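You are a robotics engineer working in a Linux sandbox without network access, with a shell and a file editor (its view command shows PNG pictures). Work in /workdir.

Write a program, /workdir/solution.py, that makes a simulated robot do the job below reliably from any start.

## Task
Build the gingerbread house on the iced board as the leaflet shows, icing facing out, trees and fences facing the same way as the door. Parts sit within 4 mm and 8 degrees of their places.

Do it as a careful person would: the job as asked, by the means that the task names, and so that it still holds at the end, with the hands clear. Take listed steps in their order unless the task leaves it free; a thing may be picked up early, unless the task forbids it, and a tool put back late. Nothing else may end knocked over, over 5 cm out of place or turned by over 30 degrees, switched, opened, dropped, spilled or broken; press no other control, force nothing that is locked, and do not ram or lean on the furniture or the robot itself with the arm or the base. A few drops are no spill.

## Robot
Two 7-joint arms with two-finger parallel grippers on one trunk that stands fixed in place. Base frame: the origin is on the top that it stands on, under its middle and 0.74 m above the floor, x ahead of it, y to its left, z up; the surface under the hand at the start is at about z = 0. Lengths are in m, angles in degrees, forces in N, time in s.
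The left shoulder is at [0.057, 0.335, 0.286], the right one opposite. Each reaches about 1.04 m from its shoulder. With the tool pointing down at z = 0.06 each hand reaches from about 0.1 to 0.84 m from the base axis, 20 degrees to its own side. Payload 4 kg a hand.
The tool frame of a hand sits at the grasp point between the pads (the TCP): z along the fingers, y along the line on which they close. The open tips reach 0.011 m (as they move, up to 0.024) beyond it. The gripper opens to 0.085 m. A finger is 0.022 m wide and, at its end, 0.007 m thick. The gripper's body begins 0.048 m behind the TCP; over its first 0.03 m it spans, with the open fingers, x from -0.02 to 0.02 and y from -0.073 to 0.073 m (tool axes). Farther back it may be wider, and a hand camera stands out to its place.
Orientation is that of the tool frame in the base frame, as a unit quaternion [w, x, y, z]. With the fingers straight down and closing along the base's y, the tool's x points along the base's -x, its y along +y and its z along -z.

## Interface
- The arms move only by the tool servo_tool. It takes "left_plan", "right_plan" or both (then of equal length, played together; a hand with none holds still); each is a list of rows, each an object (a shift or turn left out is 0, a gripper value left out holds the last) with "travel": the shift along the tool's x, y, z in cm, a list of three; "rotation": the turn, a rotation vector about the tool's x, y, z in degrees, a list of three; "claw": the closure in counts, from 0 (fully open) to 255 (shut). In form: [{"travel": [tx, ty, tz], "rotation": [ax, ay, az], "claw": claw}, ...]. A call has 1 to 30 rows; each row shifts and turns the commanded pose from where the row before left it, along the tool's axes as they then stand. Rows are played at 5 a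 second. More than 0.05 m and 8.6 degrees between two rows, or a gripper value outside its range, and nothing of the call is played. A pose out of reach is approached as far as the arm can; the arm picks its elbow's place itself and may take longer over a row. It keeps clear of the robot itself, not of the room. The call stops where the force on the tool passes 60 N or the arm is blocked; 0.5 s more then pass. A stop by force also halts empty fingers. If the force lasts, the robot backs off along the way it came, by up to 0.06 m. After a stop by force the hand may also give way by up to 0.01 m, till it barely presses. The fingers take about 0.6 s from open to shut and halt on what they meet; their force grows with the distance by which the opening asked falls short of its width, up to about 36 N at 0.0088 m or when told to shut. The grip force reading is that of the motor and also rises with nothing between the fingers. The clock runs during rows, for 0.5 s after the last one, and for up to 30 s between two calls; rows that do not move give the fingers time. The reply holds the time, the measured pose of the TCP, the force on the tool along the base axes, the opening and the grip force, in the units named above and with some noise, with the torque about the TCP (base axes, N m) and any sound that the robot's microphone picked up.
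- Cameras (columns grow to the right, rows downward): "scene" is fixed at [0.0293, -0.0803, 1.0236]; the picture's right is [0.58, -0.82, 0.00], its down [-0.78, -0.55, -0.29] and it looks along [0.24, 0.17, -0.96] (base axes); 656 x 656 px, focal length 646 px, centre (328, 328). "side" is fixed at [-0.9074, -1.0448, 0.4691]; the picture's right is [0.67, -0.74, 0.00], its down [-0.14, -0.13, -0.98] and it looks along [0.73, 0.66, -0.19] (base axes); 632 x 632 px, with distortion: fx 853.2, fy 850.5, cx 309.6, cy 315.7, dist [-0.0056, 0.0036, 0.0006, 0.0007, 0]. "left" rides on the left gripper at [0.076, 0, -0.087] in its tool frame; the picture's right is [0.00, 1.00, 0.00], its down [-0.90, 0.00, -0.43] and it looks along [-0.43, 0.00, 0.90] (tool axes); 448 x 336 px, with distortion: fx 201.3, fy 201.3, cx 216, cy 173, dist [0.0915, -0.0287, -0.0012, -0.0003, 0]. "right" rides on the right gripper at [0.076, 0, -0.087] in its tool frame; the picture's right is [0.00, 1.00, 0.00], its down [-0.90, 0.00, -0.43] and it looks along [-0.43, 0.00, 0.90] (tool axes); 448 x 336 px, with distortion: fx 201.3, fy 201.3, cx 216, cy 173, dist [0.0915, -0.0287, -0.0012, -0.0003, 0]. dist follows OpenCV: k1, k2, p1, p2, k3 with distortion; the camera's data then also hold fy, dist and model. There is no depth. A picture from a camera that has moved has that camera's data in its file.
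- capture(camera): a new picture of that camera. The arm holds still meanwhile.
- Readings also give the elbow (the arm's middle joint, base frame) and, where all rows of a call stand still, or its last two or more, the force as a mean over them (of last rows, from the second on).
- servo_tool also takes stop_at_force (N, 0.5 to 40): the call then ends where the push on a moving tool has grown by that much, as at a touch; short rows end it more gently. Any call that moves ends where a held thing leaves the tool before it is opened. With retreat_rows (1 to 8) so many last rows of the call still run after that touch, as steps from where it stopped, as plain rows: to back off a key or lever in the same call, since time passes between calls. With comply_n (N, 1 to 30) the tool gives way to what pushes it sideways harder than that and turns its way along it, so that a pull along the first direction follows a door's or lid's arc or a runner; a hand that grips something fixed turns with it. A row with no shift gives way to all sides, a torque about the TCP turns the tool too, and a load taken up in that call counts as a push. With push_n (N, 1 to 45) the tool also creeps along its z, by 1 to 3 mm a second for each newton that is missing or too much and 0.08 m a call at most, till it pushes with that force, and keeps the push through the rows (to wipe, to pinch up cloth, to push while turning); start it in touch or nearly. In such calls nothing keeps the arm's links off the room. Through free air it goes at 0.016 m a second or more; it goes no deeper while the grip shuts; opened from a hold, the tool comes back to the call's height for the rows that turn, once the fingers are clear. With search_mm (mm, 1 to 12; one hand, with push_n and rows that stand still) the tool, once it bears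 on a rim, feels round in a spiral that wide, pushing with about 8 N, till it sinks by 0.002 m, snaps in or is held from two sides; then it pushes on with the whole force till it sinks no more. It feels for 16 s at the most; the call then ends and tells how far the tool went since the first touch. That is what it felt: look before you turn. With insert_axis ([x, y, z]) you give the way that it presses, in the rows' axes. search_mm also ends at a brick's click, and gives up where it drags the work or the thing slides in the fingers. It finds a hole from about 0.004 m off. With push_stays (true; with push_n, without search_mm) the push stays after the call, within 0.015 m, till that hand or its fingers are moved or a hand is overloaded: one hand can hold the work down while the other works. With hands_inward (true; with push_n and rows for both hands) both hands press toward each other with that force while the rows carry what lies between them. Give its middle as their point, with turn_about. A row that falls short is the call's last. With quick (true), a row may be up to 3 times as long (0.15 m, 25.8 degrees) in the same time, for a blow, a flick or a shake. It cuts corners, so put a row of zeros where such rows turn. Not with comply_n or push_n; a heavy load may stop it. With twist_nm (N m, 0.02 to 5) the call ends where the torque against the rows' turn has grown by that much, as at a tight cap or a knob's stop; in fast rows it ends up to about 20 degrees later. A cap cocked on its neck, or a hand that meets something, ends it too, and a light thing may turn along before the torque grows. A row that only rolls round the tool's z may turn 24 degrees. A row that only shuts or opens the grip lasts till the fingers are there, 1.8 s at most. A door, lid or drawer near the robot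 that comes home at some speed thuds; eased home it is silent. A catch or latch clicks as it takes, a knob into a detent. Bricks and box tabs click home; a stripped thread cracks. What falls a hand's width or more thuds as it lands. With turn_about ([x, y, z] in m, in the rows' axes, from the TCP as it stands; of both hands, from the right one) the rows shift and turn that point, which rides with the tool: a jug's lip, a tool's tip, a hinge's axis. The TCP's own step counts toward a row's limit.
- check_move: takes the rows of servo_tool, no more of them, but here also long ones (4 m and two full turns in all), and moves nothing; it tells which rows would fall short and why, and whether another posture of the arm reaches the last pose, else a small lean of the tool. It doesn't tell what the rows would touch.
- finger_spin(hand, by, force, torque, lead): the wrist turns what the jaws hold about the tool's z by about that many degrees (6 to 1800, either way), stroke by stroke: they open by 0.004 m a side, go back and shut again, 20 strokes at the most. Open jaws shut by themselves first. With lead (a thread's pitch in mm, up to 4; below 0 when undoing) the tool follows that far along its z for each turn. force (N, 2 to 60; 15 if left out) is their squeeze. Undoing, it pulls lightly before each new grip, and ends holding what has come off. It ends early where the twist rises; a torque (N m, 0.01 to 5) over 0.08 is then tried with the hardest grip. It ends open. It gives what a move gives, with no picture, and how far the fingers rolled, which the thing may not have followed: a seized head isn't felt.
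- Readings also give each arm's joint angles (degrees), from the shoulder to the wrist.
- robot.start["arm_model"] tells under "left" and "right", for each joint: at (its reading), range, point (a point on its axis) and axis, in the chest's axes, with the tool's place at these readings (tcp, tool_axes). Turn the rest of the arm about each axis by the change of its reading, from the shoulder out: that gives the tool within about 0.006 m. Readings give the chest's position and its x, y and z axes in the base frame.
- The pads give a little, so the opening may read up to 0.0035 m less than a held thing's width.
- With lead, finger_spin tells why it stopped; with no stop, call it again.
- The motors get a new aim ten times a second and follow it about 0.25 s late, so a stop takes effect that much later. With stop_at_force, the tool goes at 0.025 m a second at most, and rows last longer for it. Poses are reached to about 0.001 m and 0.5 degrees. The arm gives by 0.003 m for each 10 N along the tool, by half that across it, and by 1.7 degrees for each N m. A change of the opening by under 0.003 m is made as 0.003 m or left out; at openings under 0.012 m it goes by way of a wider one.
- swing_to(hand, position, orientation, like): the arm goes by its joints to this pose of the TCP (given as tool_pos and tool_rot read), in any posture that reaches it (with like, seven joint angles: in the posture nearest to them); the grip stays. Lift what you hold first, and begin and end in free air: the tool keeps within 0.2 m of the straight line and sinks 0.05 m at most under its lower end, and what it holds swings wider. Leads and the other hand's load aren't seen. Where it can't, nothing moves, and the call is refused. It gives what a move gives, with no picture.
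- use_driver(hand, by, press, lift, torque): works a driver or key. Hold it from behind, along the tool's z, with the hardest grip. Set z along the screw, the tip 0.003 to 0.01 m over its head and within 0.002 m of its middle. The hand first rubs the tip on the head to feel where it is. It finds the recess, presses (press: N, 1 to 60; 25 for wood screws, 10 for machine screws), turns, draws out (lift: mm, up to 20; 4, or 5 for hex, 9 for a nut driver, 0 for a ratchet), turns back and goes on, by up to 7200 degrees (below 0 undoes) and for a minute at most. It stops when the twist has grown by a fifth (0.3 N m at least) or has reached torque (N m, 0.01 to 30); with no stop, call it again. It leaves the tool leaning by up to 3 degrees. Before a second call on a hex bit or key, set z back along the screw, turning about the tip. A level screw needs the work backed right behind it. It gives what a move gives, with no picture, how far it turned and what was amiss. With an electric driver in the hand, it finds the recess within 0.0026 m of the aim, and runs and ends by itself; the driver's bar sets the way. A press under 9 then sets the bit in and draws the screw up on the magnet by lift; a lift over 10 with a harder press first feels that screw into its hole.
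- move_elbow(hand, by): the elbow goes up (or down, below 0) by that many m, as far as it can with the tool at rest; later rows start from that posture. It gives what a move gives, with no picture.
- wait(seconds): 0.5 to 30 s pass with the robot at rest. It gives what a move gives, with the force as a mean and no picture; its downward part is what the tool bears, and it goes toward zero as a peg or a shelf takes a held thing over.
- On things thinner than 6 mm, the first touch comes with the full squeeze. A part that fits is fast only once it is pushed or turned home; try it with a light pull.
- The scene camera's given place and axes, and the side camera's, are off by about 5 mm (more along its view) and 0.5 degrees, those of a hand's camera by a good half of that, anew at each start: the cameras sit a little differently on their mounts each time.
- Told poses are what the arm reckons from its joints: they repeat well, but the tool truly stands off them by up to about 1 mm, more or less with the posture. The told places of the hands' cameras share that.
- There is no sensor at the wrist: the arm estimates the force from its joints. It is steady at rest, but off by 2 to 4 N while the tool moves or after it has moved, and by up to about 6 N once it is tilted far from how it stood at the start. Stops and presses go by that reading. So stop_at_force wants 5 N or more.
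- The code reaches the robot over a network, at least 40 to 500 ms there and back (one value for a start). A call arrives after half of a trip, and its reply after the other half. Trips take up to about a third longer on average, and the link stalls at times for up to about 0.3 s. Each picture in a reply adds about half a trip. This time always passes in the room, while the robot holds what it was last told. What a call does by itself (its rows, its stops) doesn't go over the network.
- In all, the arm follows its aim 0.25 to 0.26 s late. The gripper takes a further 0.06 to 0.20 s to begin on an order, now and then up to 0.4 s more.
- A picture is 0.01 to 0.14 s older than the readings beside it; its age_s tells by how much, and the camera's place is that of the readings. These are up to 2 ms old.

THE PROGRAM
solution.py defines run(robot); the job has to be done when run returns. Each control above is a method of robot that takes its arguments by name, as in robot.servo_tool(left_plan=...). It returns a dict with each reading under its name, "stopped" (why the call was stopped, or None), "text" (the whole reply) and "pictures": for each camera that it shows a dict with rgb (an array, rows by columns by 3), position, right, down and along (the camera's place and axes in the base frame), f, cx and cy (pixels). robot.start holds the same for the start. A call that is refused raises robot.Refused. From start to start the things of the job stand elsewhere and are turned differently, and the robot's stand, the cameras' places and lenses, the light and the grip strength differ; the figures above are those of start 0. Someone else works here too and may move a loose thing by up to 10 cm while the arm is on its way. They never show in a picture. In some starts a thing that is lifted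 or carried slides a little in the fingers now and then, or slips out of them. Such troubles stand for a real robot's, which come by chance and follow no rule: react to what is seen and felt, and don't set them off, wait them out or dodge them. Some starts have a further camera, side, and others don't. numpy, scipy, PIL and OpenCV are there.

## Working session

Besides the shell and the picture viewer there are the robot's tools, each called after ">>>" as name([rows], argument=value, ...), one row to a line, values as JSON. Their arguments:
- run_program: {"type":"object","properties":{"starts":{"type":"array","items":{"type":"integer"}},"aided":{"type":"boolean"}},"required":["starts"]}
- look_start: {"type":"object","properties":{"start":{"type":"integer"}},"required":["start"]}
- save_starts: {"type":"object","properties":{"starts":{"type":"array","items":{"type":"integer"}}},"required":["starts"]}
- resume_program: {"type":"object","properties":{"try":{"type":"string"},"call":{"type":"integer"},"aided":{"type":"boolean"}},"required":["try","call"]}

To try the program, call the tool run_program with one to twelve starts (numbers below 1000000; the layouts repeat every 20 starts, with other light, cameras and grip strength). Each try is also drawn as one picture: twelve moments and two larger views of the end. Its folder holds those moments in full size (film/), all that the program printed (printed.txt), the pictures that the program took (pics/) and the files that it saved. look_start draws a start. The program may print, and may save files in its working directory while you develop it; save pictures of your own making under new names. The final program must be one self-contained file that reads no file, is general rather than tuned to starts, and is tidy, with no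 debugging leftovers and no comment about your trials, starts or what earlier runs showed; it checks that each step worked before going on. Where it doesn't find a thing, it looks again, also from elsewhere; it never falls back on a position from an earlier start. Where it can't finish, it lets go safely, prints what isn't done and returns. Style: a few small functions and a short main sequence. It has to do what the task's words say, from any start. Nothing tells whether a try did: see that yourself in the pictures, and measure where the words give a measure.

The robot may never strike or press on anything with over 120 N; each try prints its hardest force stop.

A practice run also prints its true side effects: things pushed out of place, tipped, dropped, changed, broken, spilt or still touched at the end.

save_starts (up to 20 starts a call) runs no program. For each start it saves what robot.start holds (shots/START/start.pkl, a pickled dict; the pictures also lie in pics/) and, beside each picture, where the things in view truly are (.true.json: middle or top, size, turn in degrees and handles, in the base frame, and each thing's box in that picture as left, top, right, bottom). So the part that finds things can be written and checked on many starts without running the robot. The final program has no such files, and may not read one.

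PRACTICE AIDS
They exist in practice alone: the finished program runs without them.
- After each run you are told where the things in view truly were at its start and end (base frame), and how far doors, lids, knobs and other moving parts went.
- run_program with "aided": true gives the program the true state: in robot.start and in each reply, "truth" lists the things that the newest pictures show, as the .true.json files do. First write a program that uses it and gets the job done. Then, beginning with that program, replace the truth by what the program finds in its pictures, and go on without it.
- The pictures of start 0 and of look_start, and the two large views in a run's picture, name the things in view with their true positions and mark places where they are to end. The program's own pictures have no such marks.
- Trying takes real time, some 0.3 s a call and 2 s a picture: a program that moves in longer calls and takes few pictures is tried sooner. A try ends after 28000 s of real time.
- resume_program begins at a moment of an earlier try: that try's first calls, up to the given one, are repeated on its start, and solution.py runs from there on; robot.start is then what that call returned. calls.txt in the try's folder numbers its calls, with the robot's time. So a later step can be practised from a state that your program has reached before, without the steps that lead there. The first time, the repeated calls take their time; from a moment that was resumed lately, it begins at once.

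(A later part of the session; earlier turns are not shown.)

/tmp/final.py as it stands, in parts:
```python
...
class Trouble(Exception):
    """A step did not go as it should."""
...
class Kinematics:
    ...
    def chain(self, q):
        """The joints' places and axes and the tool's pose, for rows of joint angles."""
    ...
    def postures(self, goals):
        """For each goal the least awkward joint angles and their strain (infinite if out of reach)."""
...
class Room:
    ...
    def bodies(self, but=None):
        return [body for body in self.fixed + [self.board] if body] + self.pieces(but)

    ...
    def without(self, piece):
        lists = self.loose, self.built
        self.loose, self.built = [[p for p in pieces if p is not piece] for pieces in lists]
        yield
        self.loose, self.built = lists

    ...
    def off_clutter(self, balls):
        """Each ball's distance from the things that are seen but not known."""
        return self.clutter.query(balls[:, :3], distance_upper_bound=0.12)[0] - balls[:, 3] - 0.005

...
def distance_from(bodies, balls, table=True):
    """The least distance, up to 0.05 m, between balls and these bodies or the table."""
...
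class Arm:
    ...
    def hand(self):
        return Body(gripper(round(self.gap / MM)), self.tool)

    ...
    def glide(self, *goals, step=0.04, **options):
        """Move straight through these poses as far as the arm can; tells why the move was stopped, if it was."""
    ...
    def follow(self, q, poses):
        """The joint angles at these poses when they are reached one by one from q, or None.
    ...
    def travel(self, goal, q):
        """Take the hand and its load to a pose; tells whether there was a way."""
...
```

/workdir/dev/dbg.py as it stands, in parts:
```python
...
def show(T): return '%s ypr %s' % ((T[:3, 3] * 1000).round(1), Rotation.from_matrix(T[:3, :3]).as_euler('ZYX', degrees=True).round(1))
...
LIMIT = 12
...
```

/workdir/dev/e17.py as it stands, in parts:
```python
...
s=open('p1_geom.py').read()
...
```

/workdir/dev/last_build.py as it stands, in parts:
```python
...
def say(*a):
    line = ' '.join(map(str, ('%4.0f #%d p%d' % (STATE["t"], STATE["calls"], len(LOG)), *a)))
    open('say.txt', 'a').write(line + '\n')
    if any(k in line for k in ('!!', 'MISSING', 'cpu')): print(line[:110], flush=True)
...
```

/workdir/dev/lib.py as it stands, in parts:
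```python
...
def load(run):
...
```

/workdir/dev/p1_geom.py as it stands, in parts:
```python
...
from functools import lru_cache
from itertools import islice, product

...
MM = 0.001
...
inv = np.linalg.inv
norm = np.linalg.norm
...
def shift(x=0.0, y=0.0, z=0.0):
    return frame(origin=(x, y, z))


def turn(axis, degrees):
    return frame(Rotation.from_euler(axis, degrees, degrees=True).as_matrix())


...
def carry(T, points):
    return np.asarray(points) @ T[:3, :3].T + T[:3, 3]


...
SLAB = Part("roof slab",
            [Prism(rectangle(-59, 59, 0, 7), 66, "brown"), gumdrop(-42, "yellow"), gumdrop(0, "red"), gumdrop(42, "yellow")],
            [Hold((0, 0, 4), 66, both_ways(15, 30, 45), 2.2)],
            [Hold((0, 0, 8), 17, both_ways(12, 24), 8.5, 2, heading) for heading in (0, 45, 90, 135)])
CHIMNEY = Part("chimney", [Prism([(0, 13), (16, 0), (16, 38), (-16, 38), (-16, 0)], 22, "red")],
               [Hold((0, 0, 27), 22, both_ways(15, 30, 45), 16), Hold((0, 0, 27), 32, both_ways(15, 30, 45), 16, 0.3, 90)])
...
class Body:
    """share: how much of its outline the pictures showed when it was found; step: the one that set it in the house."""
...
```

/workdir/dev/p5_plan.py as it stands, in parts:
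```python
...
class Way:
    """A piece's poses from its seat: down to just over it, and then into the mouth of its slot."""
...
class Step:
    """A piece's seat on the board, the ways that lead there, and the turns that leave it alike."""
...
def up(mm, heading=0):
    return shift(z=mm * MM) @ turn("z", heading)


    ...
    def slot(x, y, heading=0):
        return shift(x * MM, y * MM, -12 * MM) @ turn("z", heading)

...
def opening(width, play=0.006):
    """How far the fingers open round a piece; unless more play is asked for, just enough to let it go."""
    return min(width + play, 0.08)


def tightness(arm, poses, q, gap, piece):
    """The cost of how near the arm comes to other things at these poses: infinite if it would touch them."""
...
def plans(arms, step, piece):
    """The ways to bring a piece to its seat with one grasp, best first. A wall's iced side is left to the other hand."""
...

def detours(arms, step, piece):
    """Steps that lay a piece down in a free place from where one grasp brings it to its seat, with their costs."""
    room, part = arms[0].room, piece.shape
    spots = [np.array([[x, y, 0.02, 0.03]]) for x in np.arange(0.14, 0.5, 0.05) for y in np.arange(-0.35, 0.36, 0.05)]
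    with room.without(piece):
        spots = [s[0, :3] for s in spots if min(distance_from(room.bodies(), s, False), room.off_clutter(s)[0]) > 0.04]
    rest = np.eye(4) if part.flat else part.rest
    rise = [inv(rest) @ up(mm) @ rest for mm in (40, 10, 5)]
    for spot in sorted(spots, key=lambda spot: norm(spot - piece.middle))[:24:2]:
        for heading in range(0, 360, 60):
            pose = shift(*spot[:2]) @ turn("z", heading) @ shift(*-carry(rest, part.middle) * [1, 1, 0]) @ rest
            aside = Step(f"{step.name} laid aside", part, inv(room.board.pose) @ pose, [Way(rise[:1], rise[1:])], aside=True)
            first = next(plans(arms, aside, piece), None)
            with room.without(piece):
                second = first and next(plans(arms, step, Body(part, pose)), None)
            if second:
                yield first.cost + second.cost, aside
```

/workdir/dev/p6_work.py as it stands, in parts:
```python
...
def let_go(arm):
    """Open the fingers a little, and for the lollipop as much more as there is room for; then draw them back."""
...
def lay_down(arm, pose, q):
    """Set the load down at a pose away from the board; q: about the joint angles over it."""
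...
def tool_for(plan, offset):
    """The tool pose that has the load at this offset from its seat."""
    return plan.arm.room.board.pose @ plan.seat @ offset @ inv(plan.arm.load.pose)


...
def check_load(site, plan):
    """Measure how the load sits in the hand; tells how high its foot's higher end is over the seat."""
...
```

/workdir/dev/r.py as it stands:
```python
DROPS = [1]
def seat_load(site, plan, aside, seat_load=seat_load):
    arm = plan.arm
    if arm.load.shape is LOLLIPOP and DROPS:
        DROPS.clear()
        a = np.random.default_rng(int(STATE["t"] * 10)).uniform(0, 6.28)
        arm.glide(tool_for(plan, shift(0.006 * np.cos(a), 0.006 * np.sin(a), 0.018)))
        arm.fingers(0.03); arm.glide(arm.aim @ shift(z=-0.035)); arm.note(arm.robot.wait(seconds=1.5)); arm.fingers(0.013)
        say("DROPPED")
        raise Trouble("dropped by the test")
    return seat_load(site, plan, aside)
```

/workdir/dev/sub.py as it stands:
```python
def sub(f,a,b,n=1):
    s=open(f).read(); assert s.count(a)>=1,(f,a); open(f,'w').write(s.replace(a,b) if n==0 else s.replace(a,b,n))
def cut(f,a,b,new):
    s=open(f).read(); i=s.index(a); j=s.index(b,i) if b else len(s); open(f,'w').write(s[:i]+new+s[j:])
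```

View /workdir/v/a.png

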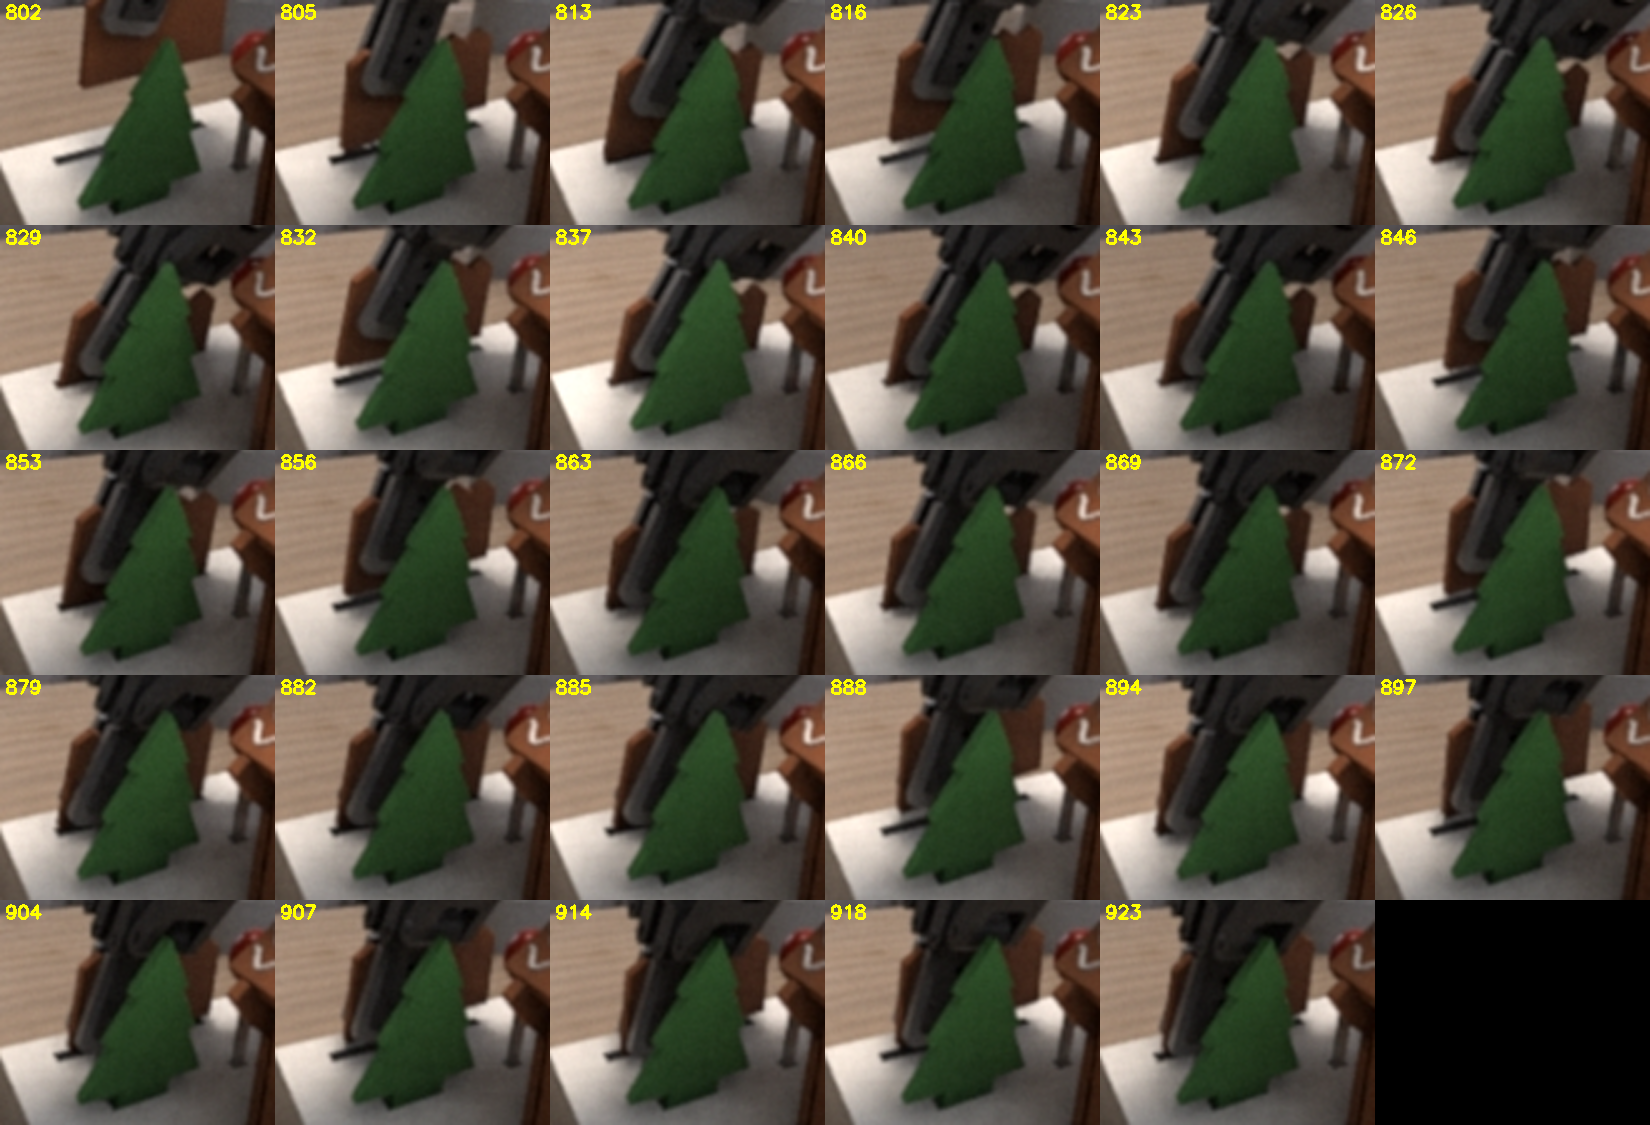

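```bash
cd /workdir/dev; cat sub.py build.sh; grep -n "DEV" p6_work.py | cut -c1-200; grep -n "def fit_resting" -A14 p4_site.py; cat dbg.py | head -70
```

```text
def sub(f,a,b,n=1):
    s=open(f).read(); assert s.count(a)>=1,(f,a); open(f,'w').write(s.replace(a,b) if n==0 else s.replace(a,b,n))
def cut(f,a,b,new):
    s=open(f).read(); i=s.index(a); j=s.index(b,i) if b else len(s); open(f,'w').write(s[:i]+new+s[j:])
#!/bin/bash
cd /workdir/dev
if [ "$1" = final ]; then python strip.py
else cat p1_geom.py p2_see.py p3_arm.py p4_site.py p5_plan.py p6_work.py dbg.py "$@" > ../solution.py; fi
python -c "exec(open('../solution.py').read())" && wc -l ../solution.py; python -m pyflakes ../solution.py 2>/dev/null | head
25:        say("  plan", plan.arm.side, "cost %.1f" % plan.cost, "tilt %.0f" % tilt_of(piece.pose @ inv(plan.held)), show(plan.held), plan.q_pick.round(), plan.q_entry.round())  # DEV
38:        say("  FELT %.1f" % ((arm.hand().bottom - piece.bottom) / MM), "piece z %.1f" % (piece.bottom / MM), show(arm.tool))  # DEV
41:    state(arm, "felt")  # DEV
53:    state(arm, "around")  # DEV
60:    state(arm, "shut")  # DEV
66:    state(arm, "lifted")  # DEV
77:    state(arm, "open")  # DEV
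104:            say("  watch", (tool @ LENS)[:3, 3] - plan.arm.tool[:3, 3], q.round())  # DEV
106:    say("  watch doubt 9.99")  # DEV
118:    say("    at", show(offset), "F", arm.reply[arm.side + "_wrist_force"], "grip", arm.grip)  # DEV
130:    state(arm, "poised")  # DEV
133:    state(arm, "in")  # DEV
141:        state(arm, "seated")  # DEV
159:        if piece.shape is LOLLIPOP: say("  LEAN", carry(inv(seat) @ piece.pose, LOLLIPOP.ball) * 1000)  # DEV
175:    state(arm, "regripped")  # DEV
177:    state(arm, "righted")  # DEV
187:    state(arm, "entry")  # DEV
195:        say("  MISSED")  # DEV
208:        say("  PLACED lollipop", lean_of(piece, seats[0]) * 1000)  # DEV
212:    say("  PLACED", step.name, "%.1f mm %.1f deg" % (distance / MM, angle), show(offset))  # DEV
276:        state(arm, "straighten")  # DEV
296:        say("  AMISS", [p.step.name for p in site.lost], [p.step.name for p in amiss])  # DEV
336:            say("TROUBLE", trouble)  # DEV
343:        say("STEP", step.name)  # DEV
344:        save_state(site)  # DEV
349:        say("  TRUE", audit(site))  # DEV
354:    robot = wrap(robot)  # DEV
356:    begin(site, steps)  # DEV
362:    finally:  # DEV
363:        dump(site)  # DEV
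16:def fit_resting(shots, part, guess, bodies):
17-    """Fit a piece that keeps its height and its tilt."""
18-    axes = abs(guess[:3, :3].T)
19-    sigma = spread(axes @ [4, 4, 0.4], axes @ [0.2, 0.2, 5])
20-    return fit(shots, part, guess, sigma, bodies, floor=part.flat * 0.021)
21-
22-
23-def find_stick(overlay, ball, bodies):
24-    """The lollipop whose ball is at this point. Its stick is faint on the board, but white, which a slot is not.
25-
26-    From a ball on the table the stick may also lean up on something.
27-    """
28-    stick, found = np.outer(np.linspace(6, 40, 9) * MM, UP), []
29-    leans = [(82, 1.0)] + [(100, 0.8), (115, 0.8)] * bool(ball[2] < 0.02)
30-    for heading, (lean, trust) in product(range(0, 360, 10), leans):


import pickle, time
np.set_printoptions(precision=2, suppress=True, linewidth=220)
LOG, FITS, STATE = [], [], {"t": 0, "truth": [], "calls": 0}
STOP_AT_TROUBLE = False
def show(T): return '%s ypr %s' % ((T[:3, 3] * 1000).round(1), Rotation.from_matrix(T[:3, :3]).as_euler('ZYX', degrees=True).round(1))
Match.__repr__ = lambda m: "%s %d/%d" % (m.pose is not None and show(m.pose), m.met, m.due)
def say(*a):
    line = ' '.join(map(str, ('%4.0f #%d p%d' % (STATE["t"], STATE["calls"], len(LOG)), *a)))
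    open('say.txt', 'a').write(line + '\n')
    if any(k in line for k in ('!!', 'MISSING', 'cpu', 'FELT')): print(line[:110], flush=True)
NAMES = {id(s): n for n, s in list(globals().items()) if isinstance(s, Shape)}
def body(b): return (NAMES.get(id(b.shape)) or [g for g in range(100) if gripper(g) is b.shape][0], b.pose.copy())
def keep(shot, tag):
    shot.index = len(LOG)
    LOG.append(dict(tag=tag, told=shot.told, png=cv2.imencode('.png', shot.rgb.astype(np.uint8))[1], focal=shot.focal, centre=shot.centre, dist=shot.dist,
                    hands=[body(b) for b in shot.hands], balls=shot.balls, room=[body(b) for b in STATE["site"].room.pieces()] if "site" in STATE else []))
def note_fit(shots, part, guess, pose, room):
    FITS.append(dict(shots=[s.index for s in shots], nudges=[s.nudge for s in shots], part=NAMES[id(part)], guess=guess, pose=pose, board=room.board.pose.copy(), pieces=[body(b) for b in room.pieces()]))
def dump(site):
    cams = dict(scene=site.camera, left=site.arms[0].camera, right=site.arms[1].camera)
    pickle.dump(dict(shots=LOG, fits=FITS, cams={k: (c.mount, c.white) for k, c in cams.items()}, fixed=[body(b) for b in site.room.fixed], board=site.room.board and site.room.board.pose,
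                     clutter=site.room.clutter and site.room.clutter.data.astype(np.float32)), open('log.pkl', 'wb'))
    say("cpu %.0f" % time.process_time())
def heard(arm):
    r = arm.reply; STATE["t"] = r["time"]
    lines = [l for l in r["text"].splitlines() if "heard" in l or "out of reach" in l]
    if lines or r["stopped"]: say("  !!", arm.side, r["stopped"], lines)
import os
RESUME = os.environ.get("RESUME") or None
def unbody(b): return Body(globals()[b[0]], b[1])
def wrap(robot):
    class Spy:
        def __getattr__(self, name):
            f = getattr(robot, name)
            if name not in ("servo_tool", "capture", "swing_to", "wait"): return f
            def call(**k):
                STATE["calls"] += 1
                r = f(**k)
                if "truth" in r: STATE["truth"] = merge(r["truth"], STATE["truth"])
                return r
            return call
    spy = Spy(); spy.start = robot.start
    if RESUME:
        STATE["saved"] = pickle.load(open(RESUME, 'rb')); STATE["calls"] = STATE["saved"]["calls"]
        spy.start = {**STATE["saved"]["start"], **{k: v for k, v in spy.wait(seconds=0.5).items() if k != "pictures"}}
    STATE["start"] = {k: v for k, v in spy.start.items()}; STATE["truth"] = spy.start.get("truth", [])
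    return spy
def merge(new, old):
    keep_old = [u for u in old if not any(t["name"] == u["name"] for t in new) or (sum(t["name"] == u["name"] for t in new) < sum(t["name"] == u["name"] for t in old)
                and min(norm(np.subtract(t["centre"], u["centre"])) for t in new if t["name"] == u["name"]) == max(min(norm(np.subtract(t["centre"], v["centre"])) for t in new if t["name"] == u["name"]) for v in old if v["name"] == u["name"]))]
    return new + keep_old
def save_state(site):
    r = site.room
    if r.clutter is None: return
    pickle.dump(dict(start=STATE["start"], calls=STATE["calls"], claws=[a.claw for a in site.arms], clutter=r.clutter.data.astype(np.float32),
                     cams=[(c.mount, c.white) for c in (site.camera, site.arms[0].camera, site.arms[1].camera)], shares=[b.share for b in r.loose],
                     **{k: [body(b) for b in v] for k, v in dict(loose=r.loose, built=r.built, fixed=r.fixed[1:], two=[r.board, r.unseen]).items()}), open('state%d.pkl' % len(r.built), 'wb'))
def begin(site, steps):
    STATE["site"] = site
    if RESUME:
        def restore():
            d, r = STATE["saved"], site.room
            r.loose, r.built, more, (r.board, r.unseen) = [[unbody(b) for b in d[k]] for k in ("loose", "built", "fixed", "two")]
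            r.fixed += more; r.clutter = cKDTree(d["clutter"])
            for b, s in zip(r.loose, d["shares"]): b.share = s
            for c, (m, w) in zip((site.camera, site.arms[0].camera, site.arms[1].camera), d["cams"]): c.mount, c.white = m, w
            for a, c in zip(site.arms, d["claws"]): a.claw = c
            for b, s in zip(r.built, steps): b.step = s
```

```bash
cd /workdir/dev; sed -n 70,140p dbg.py; sed -n 80,146p p6_work.py; grep -n "def clear_hands" -A14 p6_work.py; cat x1.py | head -30; ls ../runs | grep -E "start(2|22|42|62|82|102|122|142|162|182|202)$" | while read r; do ls ../runs/$r/state11.pkl 2>/dev/null; done
```

```text
            for b, s in zip(r.built, steps): b.step = s
            del steps[:len(r.built)]
            del steps[LIMIT:]
        restore(); site.surveyed = site.up_to_date = True
LIMIT = 12
def error(site, piece):
    ts = [t for t in STATE["truth"] if piece.shape.name.split()[-1] in t["name"]]
    if not ts: return ''
    t = min(ts, key=lambda t: norm(piece.middle - t["centre"]))
    return 'err %s tilt %s' % (((piece.middle - t["centre"]) * 1000).round(1), t.get("tilt"))
def state(arm, tag=''):
    r = arm.reply
    say('    [%s] %s F=%s gap=%.1f grip=%.1f' % (tag, show(inv(arm.aim) @ arm.tool), r[arm.side + '_wrist_force'], arm.gap * 1000, arm.grip))
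def audit(site):
    ts = STATE["truth"]; b = [t for t in ts if t["name"] == "iced board"]
    if not b: return ''
    B = shift(*b[0]["centre"][:2], 0.018) @ turn("z", b[0]["yaw"]); out = []
    for step in leaflet_steps()[:len(site.room.built)]:
        c = carry(B @ step.seat, step.part.middle)
        t = min([t for t in ts if step.part.name.split()[-1] in t["name"]], key=lambda t: norm(c - t["centre"]))
        out.append('%s%s/%s' % (step.part.name[:2], ((t["centre"] - c) * 1000).round().astype(int), t["tilt"]))
    return ' '.join(out)
    return piece


def lay_down(arm, pose, q):
    """Set the load down at a pose away from the board; q: about the joint angles over it."""
    goal = pose @ inv(arm.load.pose)
    above = shift(z=0.04) @ goal
    if not arm.travel(above, arm.kin.solve(above[None], [q])[0][0]):
        raise Trouble(f"there is no way to lay the {arm.load.shape.name} down")
    arm.glide(shift(z=0.5 * MM) @ goal, stop_at_force=6)
    let_go(arm)


def tool_for(plan, offset):
    """The tool pose that has the load at this offset from its seat."""
    return plan.arm.room.board.pose @ plan.seat @ offset @ inv(plan.arm.load.pose)


def watch(plan):
    """Bring the other hand to where it best sees the load go in."""
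    watcher = plan.arm.other
    watcher.fingers(OPEN)
    for tool, q in lookouts(plan, plan.arm.load):
        if watcher.travel(tool, q):
            say("  watch", (tool @ LENS)[:3, 3] - plan.arm.tool[:3, 3], q.round())  # DEV
            return
    say("  watch doubt 9.99")  # DEV


def check_load(site, plan):
    """Measure how the load sits in the hand; tells how high its foot's higher end is over the seat."""
    arm, load = plan.arm, plan.arm.load
    if not arm.holding():
        raise Trouble(f"the {load.shape.name} has slipped out")
    if load.shape.flat:
        load.pose = plan.held @ motion(twist_of(inv(plan.held) @ load.pose) * [1, 0, 1, 0, 1, 0])
    pose = site.regard(arm, Body(load.shape, arm.tool @ load.pose), play_in_hand(load))
    load.pose, offset = inv(arm.tool) @ pose, inv(site.room.board.pose @ plan.seat) @ pose
    say("    at", show(offset), "F", arm.reply[arm.side + "_wrist_force"], "grip", arm.grip)  # DEV
    return carry(offset, load.shape.skin[load.shape.skin[:, 2] < MM])[:, 2].max()


def seat_load(site, plan, aside):
    """One go at bringing the load from just over its seat right down into it; tells whether it got there.

    The chimney is judged loosely, as the fingers hide most of it and it settles on the ridge by itself.
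    """
    arm, sunk = plan.arm, plan.arm.load.shape.sunk
    poised, *dip = [tool_for(plan, aside @ T) for T in plan.way.dip]
    arm.settle(poised)
    state(arm, "poised")  # DEV
    ahead = shift(*(arm.aim - poised)[:3, 3])
    arm.glide(*[ahead @ T for T in dip], step=0.002, stop_at_force=7)
    state(arm, "in")  # DEV
    if sunk and check_load(site, plan) > sunk - 1.8 * MM:
        return False
    for _ in range(2):
        offset = inv(site.room.board.pose @ plan.seat) @ arm.tool @ arm.load.pose
        level = motion(twist_of(offset) * [0, 0, 0, 0, -arm.load.shape.flat, 0])
        goal = tool_for(plan, shift(z=0.2 * MM - offset[2, 3]) @ offset @ level)
        arm.glide(goal @ inv(arm.tool) @ arm.aim, step=0.003, stop_at_force=7)
        state(arm, "seated")  # DEV
        if check_load(site, plan) < {SLAB: 3.2, CHIMNEY: 6.5}.get(arm.load.shape, 2.2) * MM:
            return True
    return False


253:def clear_hands(site):
254-    """Put back what a hand still holds, and take both hands out of the way."""
255-    for arm in sorted(site.arms, key=lambda arm: arm.load is not None):
256-        if arm.load and arm.holding():
257-            arm.glide(shift(z=0.03) @ arm.aim, step=0.01)
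258-            lay_down(arm, *arm.source)
259-        elif arm.load or arm.gap < 0.07:
260-            arm.load = None
261-            arm.fingers(opening(arm.gap))
262-            arm.glide(shift(z=0.05) @ arm.aim, step=0.012)
263-        arm.park()
264-
265-
266-def straighten(site, piece):
267-    """Set a leaning piece upright by closing the fingers loosely round it."""
import numpy as np
from scipy.spatial.transform import Rotation
def run(robot):
    w,x,y,z=robot.start["right_tool_rot"]; R=Rotation.from_quat([x,y,z,w]).as_matrix(); T=[robot.start["time"]]; out=[]
    def call(row):
        r=robot.servo_tool(right_plan=[row]); dt=r["time"]-T[0]; T[0]=r["time"]; r["dt"]=dt; r["crash"]="heard" in r["text"]; return r
    def fingers(mm): return call({"claw": min(round(255 * (1 - mm / 85)), 255)})
    def rise(mm): call({"travel": (R.T@[0,0,mm/10]).tolist()})
    def goes(tag,unders):
        line=[]
        for k,u in enumerate(unders):
            a=fingers(71+k%3); b=fingers(66-u)
            line.append("%.1f/%.1f/%.1fs/dz%.1f%s"%(b["right_finger_gap"]*1000,b["right_finger_force"],b["dt"],1000*(b["right_tool_pos"][2]-a["right_tool_pos"][2]),"CRASH"*b["crash"]))
            if b["crash"]: break
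        print(tag,' '.join(line)); return b["crash"]
../runs/022_start2/state11.pkl
../runs/033_start42/state11.pkl
../runs/034_start62/state11.pkl
../runs/041_start62/state11.pkl
../runs/075_start122/state11.pkl
```

```bash
cd /workdir/dev; cat > e28.py <<'E'
from sub import *
cut('p5_plan.py','def detours(',None,'''def free_places(room, piece):
    """Poses in which a piece can rest on a free part of the table, the nearest first."""
    part = piece.shape
    spots = [np.array([[x, y, 0.02, 0.03]]) for x in np.arange(0.14, 0.5, 0.05) for y in np.arange(-0.35, 0.36, 0.05)]
    spots = [s[0, :3] for s in spots if min(distance_from(room.bodies(piece), s, False), room.off_clutter(s)[0]) > 0.04]
    rest = np.eye(4) if part.flat else part.rest
    return [shift(*spot[:2]) @ turn("z", heading) @ shift(*-carry(rest, part.middle) * [1, 1, 0]) @ rest
            for spot in sorted(spots, key=lambda spot: norm(spot - piece.middle))[:24:2] for heading in range(0, 360, 60)]


def places_for_load(arm):
    """The free places in which a hand can set its load down as it holds it, with the joint angles there."""
    for pose in free_places(arm.room, Body(arm.load.shape, arm.tool @ arm.load.pose)):
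        tools = (up(5) @ pose @ inv(arm.load.pose))[None]
        q, strain = arm.kin.postures(tools)
        if strain[0] + tightness(arm, tools, q, opening(arm.gap), None) < 5:
            yield pose, q[0]


def detours(arms, step, piece):
    """Steps that lay a piece down in a free place from where one grasp brings it to its seat, with their costs."""
    room, part = arms[0].room, piece.shape
    for pose in free_places(room, piece):
        rise = [inv(pose) @ up(mm) @ pose for mm in (40, 10, 5)]
        aside = Step(f"{step.name} laid aside", part, inv(room.board.pose) @ pose, [Way(rise[:1], rise[1:])], aside=True)
        first = next(plans(arms, aside, piece), None)
        with room.without(piece):
            second = first and next(plans(arms, step, Body(part, pose)), None)
        if second:
            yield first.cost + second.cost, aside
''')
cut('p6_work.py','def lay_down(','def tool_for(','''def lay_down(arm, *place):
    """Set the load down in a place (its pose, and about the joint angles over it), or else on a free part of the table."""
    for pose, q in chain([place], places_for_load(arm)):
        above, goal = [up(mm) @ pose @ inv(arm.load.pose) for mm in (40, 0.5)]
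        way = arm.follow(q, [above, goal])
        if way is not None and arm.travel(above, way[0]):
            say("  LAY", show(pose))  # DEV
            arm.glide(goal, stop_at_force=6)
            return let_go(arm)
    raise Trouble(f"there is no way to lay the {arm.load.shape.name} down")


''')
sub('p1_geom.py','from itertools import islice, product','from itertools import chain, islice, product')
sub('p6_work.py','''def seat_load(site, plan, aside):
    """One go at bringing the load from just over its seat right down into it; tells whether it got there.

    The chimney is judged loosely, as the fingers hide most of it and it settles on the ridge by itself.
    """
''','''def is_home(arm, height):
    """Whether the load may be let go at this height over its seat.

    The chimney is judged loosely, as the fingers hide most of it and it settles on the ridge by itself. So is a
    piece that has slid up the fingers till their tips meet the board: it sinks the rest of the way down its slot.
    """
    part = arm.load.shape
    if part.flat and arm.hand().bottom < arm.room.icing:
        return height < part.sunk - 4 * MM
    return height < {SLAB: 3.2, CHIMNEY: 6.5}.get(part, 2.2) * MM


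def seat_load(site, plan, aside):
    """One go at bringing the load from just over its seat right down into it; tells whether it got there."""
''')
sub('p6_work.py','''        if check_load(site, plan) < {SLAB: 3.2, CHIMNEY: 6.5}.get(arm.load.shape, 2.2) * MM:
''','''        if is_home(arm, check_load(site, plan)):
''')
E
tail -5 p5_plan.py; grep -c DEV <(sed -n '/^def detours/,$p' p5_plan.py); python e28.py; python - <<'E'
import pickle
for r in ('075_start122','041_start62'):
    d=pickle.load(open(f'/workdir/runs/{r}/state11.pkl','rb')); print(r,d['calls'])
E
grep -A3 "STEP right fence" ../runs/075_start122/say.txt | cut -c1-200; for r in ../runs/07[5-9]_* ../runs/08*; do [ -f $r/say.txt ] && [ -f $r/state11.pkl ] && echo $r $(grep -A3 "STEP right fence" $r/say.txt | grep plan | head -1 | cut -c1-100); done; grep -n "RESUME" *.sh r.py | head
```

```text
            first = next(plans(arms, aside, piece), None)
            with room.without(piece):
                second = first and next(plans(arms, step, Body(part, pose)), None)
            if second:
                yield first.cost + second.cost, aside
0
075_start122 761
041_start62 646
1552 #761 p175 STEP right fence
1581 #772 p176   refit fence [-0.4  0.1 -0. ] ypr [-0. -0. -0.] 49/56 
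1581 #772 p176   face True icing 0.86 red 0.00
1581 #772 p176   PLACED right fence 270.0 mm 4.2 deg [243.7 116.1  -0.4] ypr [-4.2  0.1  0. ]
../runs/075_start122
../runs/075_start133
../runs/075_start135
../runs/075_start139
../runs/075_start161
../runs/076_start124
../runs/076_start126
../runs/076_start127
../runs/076_start128
../runs/076_start130
../runs/076_start132
../runs/076_start134
../runs/076_start161
../runs/081_start186
../runs/081_start188
../runs/081_start189
../runs/081_start190
../runs/081_start191
../runs/081_start192
../runs/081_start193
../runs/081_start194
res.sh:3:cd /workdir/dev; echo "RESUME = '/workdir/runs/$1/state$2.pkl'; LIMIT = $3" > r.py; ./build.sh r.py
```

```bash
cd /workdir/dev; cat res.sh; for r in ../runs/07[5-9]_* ../runs/08*; do [ -f $r/say.txt ] && [ -f $r/state11.pkl ] && echo $r $(grep -A8 -E "STEP (left|right) fence" $r/say.txt | grep " plan" | awk '{print $5,$7,$9}' | tr '\n' '|'); done
cat > h1.py <<'E'
RESUME = '/workdir/runs/075_start122/state11.pkl'; LIMIT = 1
_put, _n = put, [0]
def put(site, plan):
    global SEARCH
    _n[0] += 1
    SEARCH = {1: [(0, 3.5), (0, -3.5), (0, 3.5), (0, -3.5)], 2: [(0, 3.5), (0, 0), (0, 1.1), (0, -1.1)]}.get(_n[0], [(0, 0), (0, 0), (0, 1.1), (0, -1.1)])
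    if _n[0] == 1: plan.arm.source = (shift(y=-1) @ plan.arm.source[0], plan.arm.source[1])
    return _put(site, plan)
E
./build.sh h1.py; timeout 280 python sim.py 12 2>&1 | tail -15
```

```text
#!/bin/bash
# res.sh RUN N LIMIT : build a version that resumes from state N of RUN
cd /workdir/dev; echo "RESUME = '/workdir/runs/$1/state$2.pkl'; LIMIT = $3" > r.py; ./build.sh r.py
python -c "import pickle; print('call', pickle.load(open('/workdir/runs/$1/state$2.pkl','rb'))['calls'])"
../runs/075_start122 left 9.4 0|left 12.0 16|
../runs/075_start133 right 9.0 0|right 10.2 8|
../runs/075_start135 left 9.0 0|left 11.6 16|
../runs/075_start139 left 8.3 0|left 9.7 8|
../runs/075_start161 left 10.1 8|left 14.4 16|
../runs/076_start124 left 8.6 0|left 10.2 8|
../runs/076_start126 left 8.3 0|left 9.6 8|
../runs/076_start127 left 8.6 0|left 5.6 8|
../runs/076_start128 right 10.0 8|
../runs/076_start130 left 8.3 8|left 9.1 8|
../runs/076_start132 right 9.0 0|left 9.8 0|
../runs/076_start134 left 8.9 8|left 9.7 8|
../runs/076_start161 left 10.0 8|left 14.5 16|
../runs/081_start186 left 8.2 0|left 9.5 8|
../runs/081_start188 right 9.7 0|right 11.1 8|
../runs/081_start189 right 8.9 0|right 10.4 8|
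../runs/081_start190 left 8.3 8|left 9.2 8|
../runs/081_start191 left 8.8 8|left 9.6 8|
../runs/081_start192 right 9.0 0|left 9.8 0|
../runs/081_start193 right 8.9 0|right 10.4 8|
../runs/081_start194 left 8.8 8|left 9.7 8|
2178 ../solution.py
12 ga:l0.9 ga:l0.8 wa:r1.5 wa:l1.7 ro:l3.7 ro:l6.7 ch:l0.8 tr:r2.3 tr:l2.4 lo:r4.9x2(151s) fe:r3.2 fe:l4.0 park [True, True] 230s
```

>>> resume_program(try="075_start122", call=761)

```text
start 122: the program ran to its end; ended at 1920 s after 195 calls; force stops 0; side effects: none; picture: runs/090_start122/film.png
truly, at the start (base frame, m): iced board middle [0.228, -0.131, 0.009], turned -97.0 degrees; door gable middle [0.353, 0.076, 0.059], turned -96.0 degrees; window gable middle [0.367, 0.216, 0.059], turned -96.0 degrees; gingerbread wall middle [0.307, 0.222, 0.038], turned -96.0 degrees; biscuit tree middle [0.297, -0.314, 0.041], turned -102.0 degrees; biscuit fence middle [0.233, -0.33, 0.025], turned -102.0 degrees; gingerbread wall middle [0.293, 0.082, 0.038], turned -96.0 degrees; biscuit tree middle [0.282, -0.389, 0.041], turned -102.0 degrees; biscuit fence middle [0.213, -0.428, 0.025], turned -102.0 degrees; red lollipop middle [0.429, -0.382, 0.008], turned 82.0 degrees; roof slab middle [0.157, 0.186, 0.012], turned -88.0 degrees; roof slab middle [0.169, 0.042, 0.012], turned -83.0 degrees; biscuit chimney middle [0.056, -0.204, 0.019], turned 21.0 degrees; chilled dough log middle [0.315, -0.55, 0.04], turned -90.0 degrees; clear barrel middle [0.315, -0.64, 0.05], turned -90.0 degrees; gingerbread leaflet middle [0.519, -0.117, 0.133], turned -92.0 degrees
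truly, at the end (base frame, m): iced board middle [0.228, -0.131, 0.009], turned -97.0 degrees; door gable middle [0.218, -0.129, 0.059], turned -98.0 degrees; window gable middle [0.308, -0.142, 0.059], turned 83.0 degrees; gingerbread wall middle [0.258, -0.177, 0.038], turned -7.0 degrees; biscuit tree middle [0.185, -0.058, 0.041], turned -97.0 degrees; biscuit fence middle [0.141, -0.067, 0.025], turned -97.0 degrees; gingerbread wall middle [0.268, -0.094, 0.038], turned 173.0 degrees; biscuit tree middle [0.168, -0.19, 0.041], turned -96.0 degrees; biscuit fence middle [0.127, -0.171, 0.025], turned -97.0 degrees; red lollipop middle [0.171, -0.15, 0.04], turned 140.0 degrees; roof slab middle [0.258, -0.17, 0.098], turned -98.0 degrees; roof slab middle [0.267, -0.101, 0.098], turned -98.0 degrees; biscuit chimney middle [0.262, -0.135, 0.128], turned 82.0 degrees; piston rod middle [0.175, -0.64, 0.05], turned -90.0 degrees; star disc middle [0.175, -0.568, 0.033], turned -90.0 degrees; clear barrel middle [0.315, -0.64, 0.05], turned -90.0 degrees
right fence: the fence does not go into its place
1920 #956 p54 cpu 36
The house is built.
```

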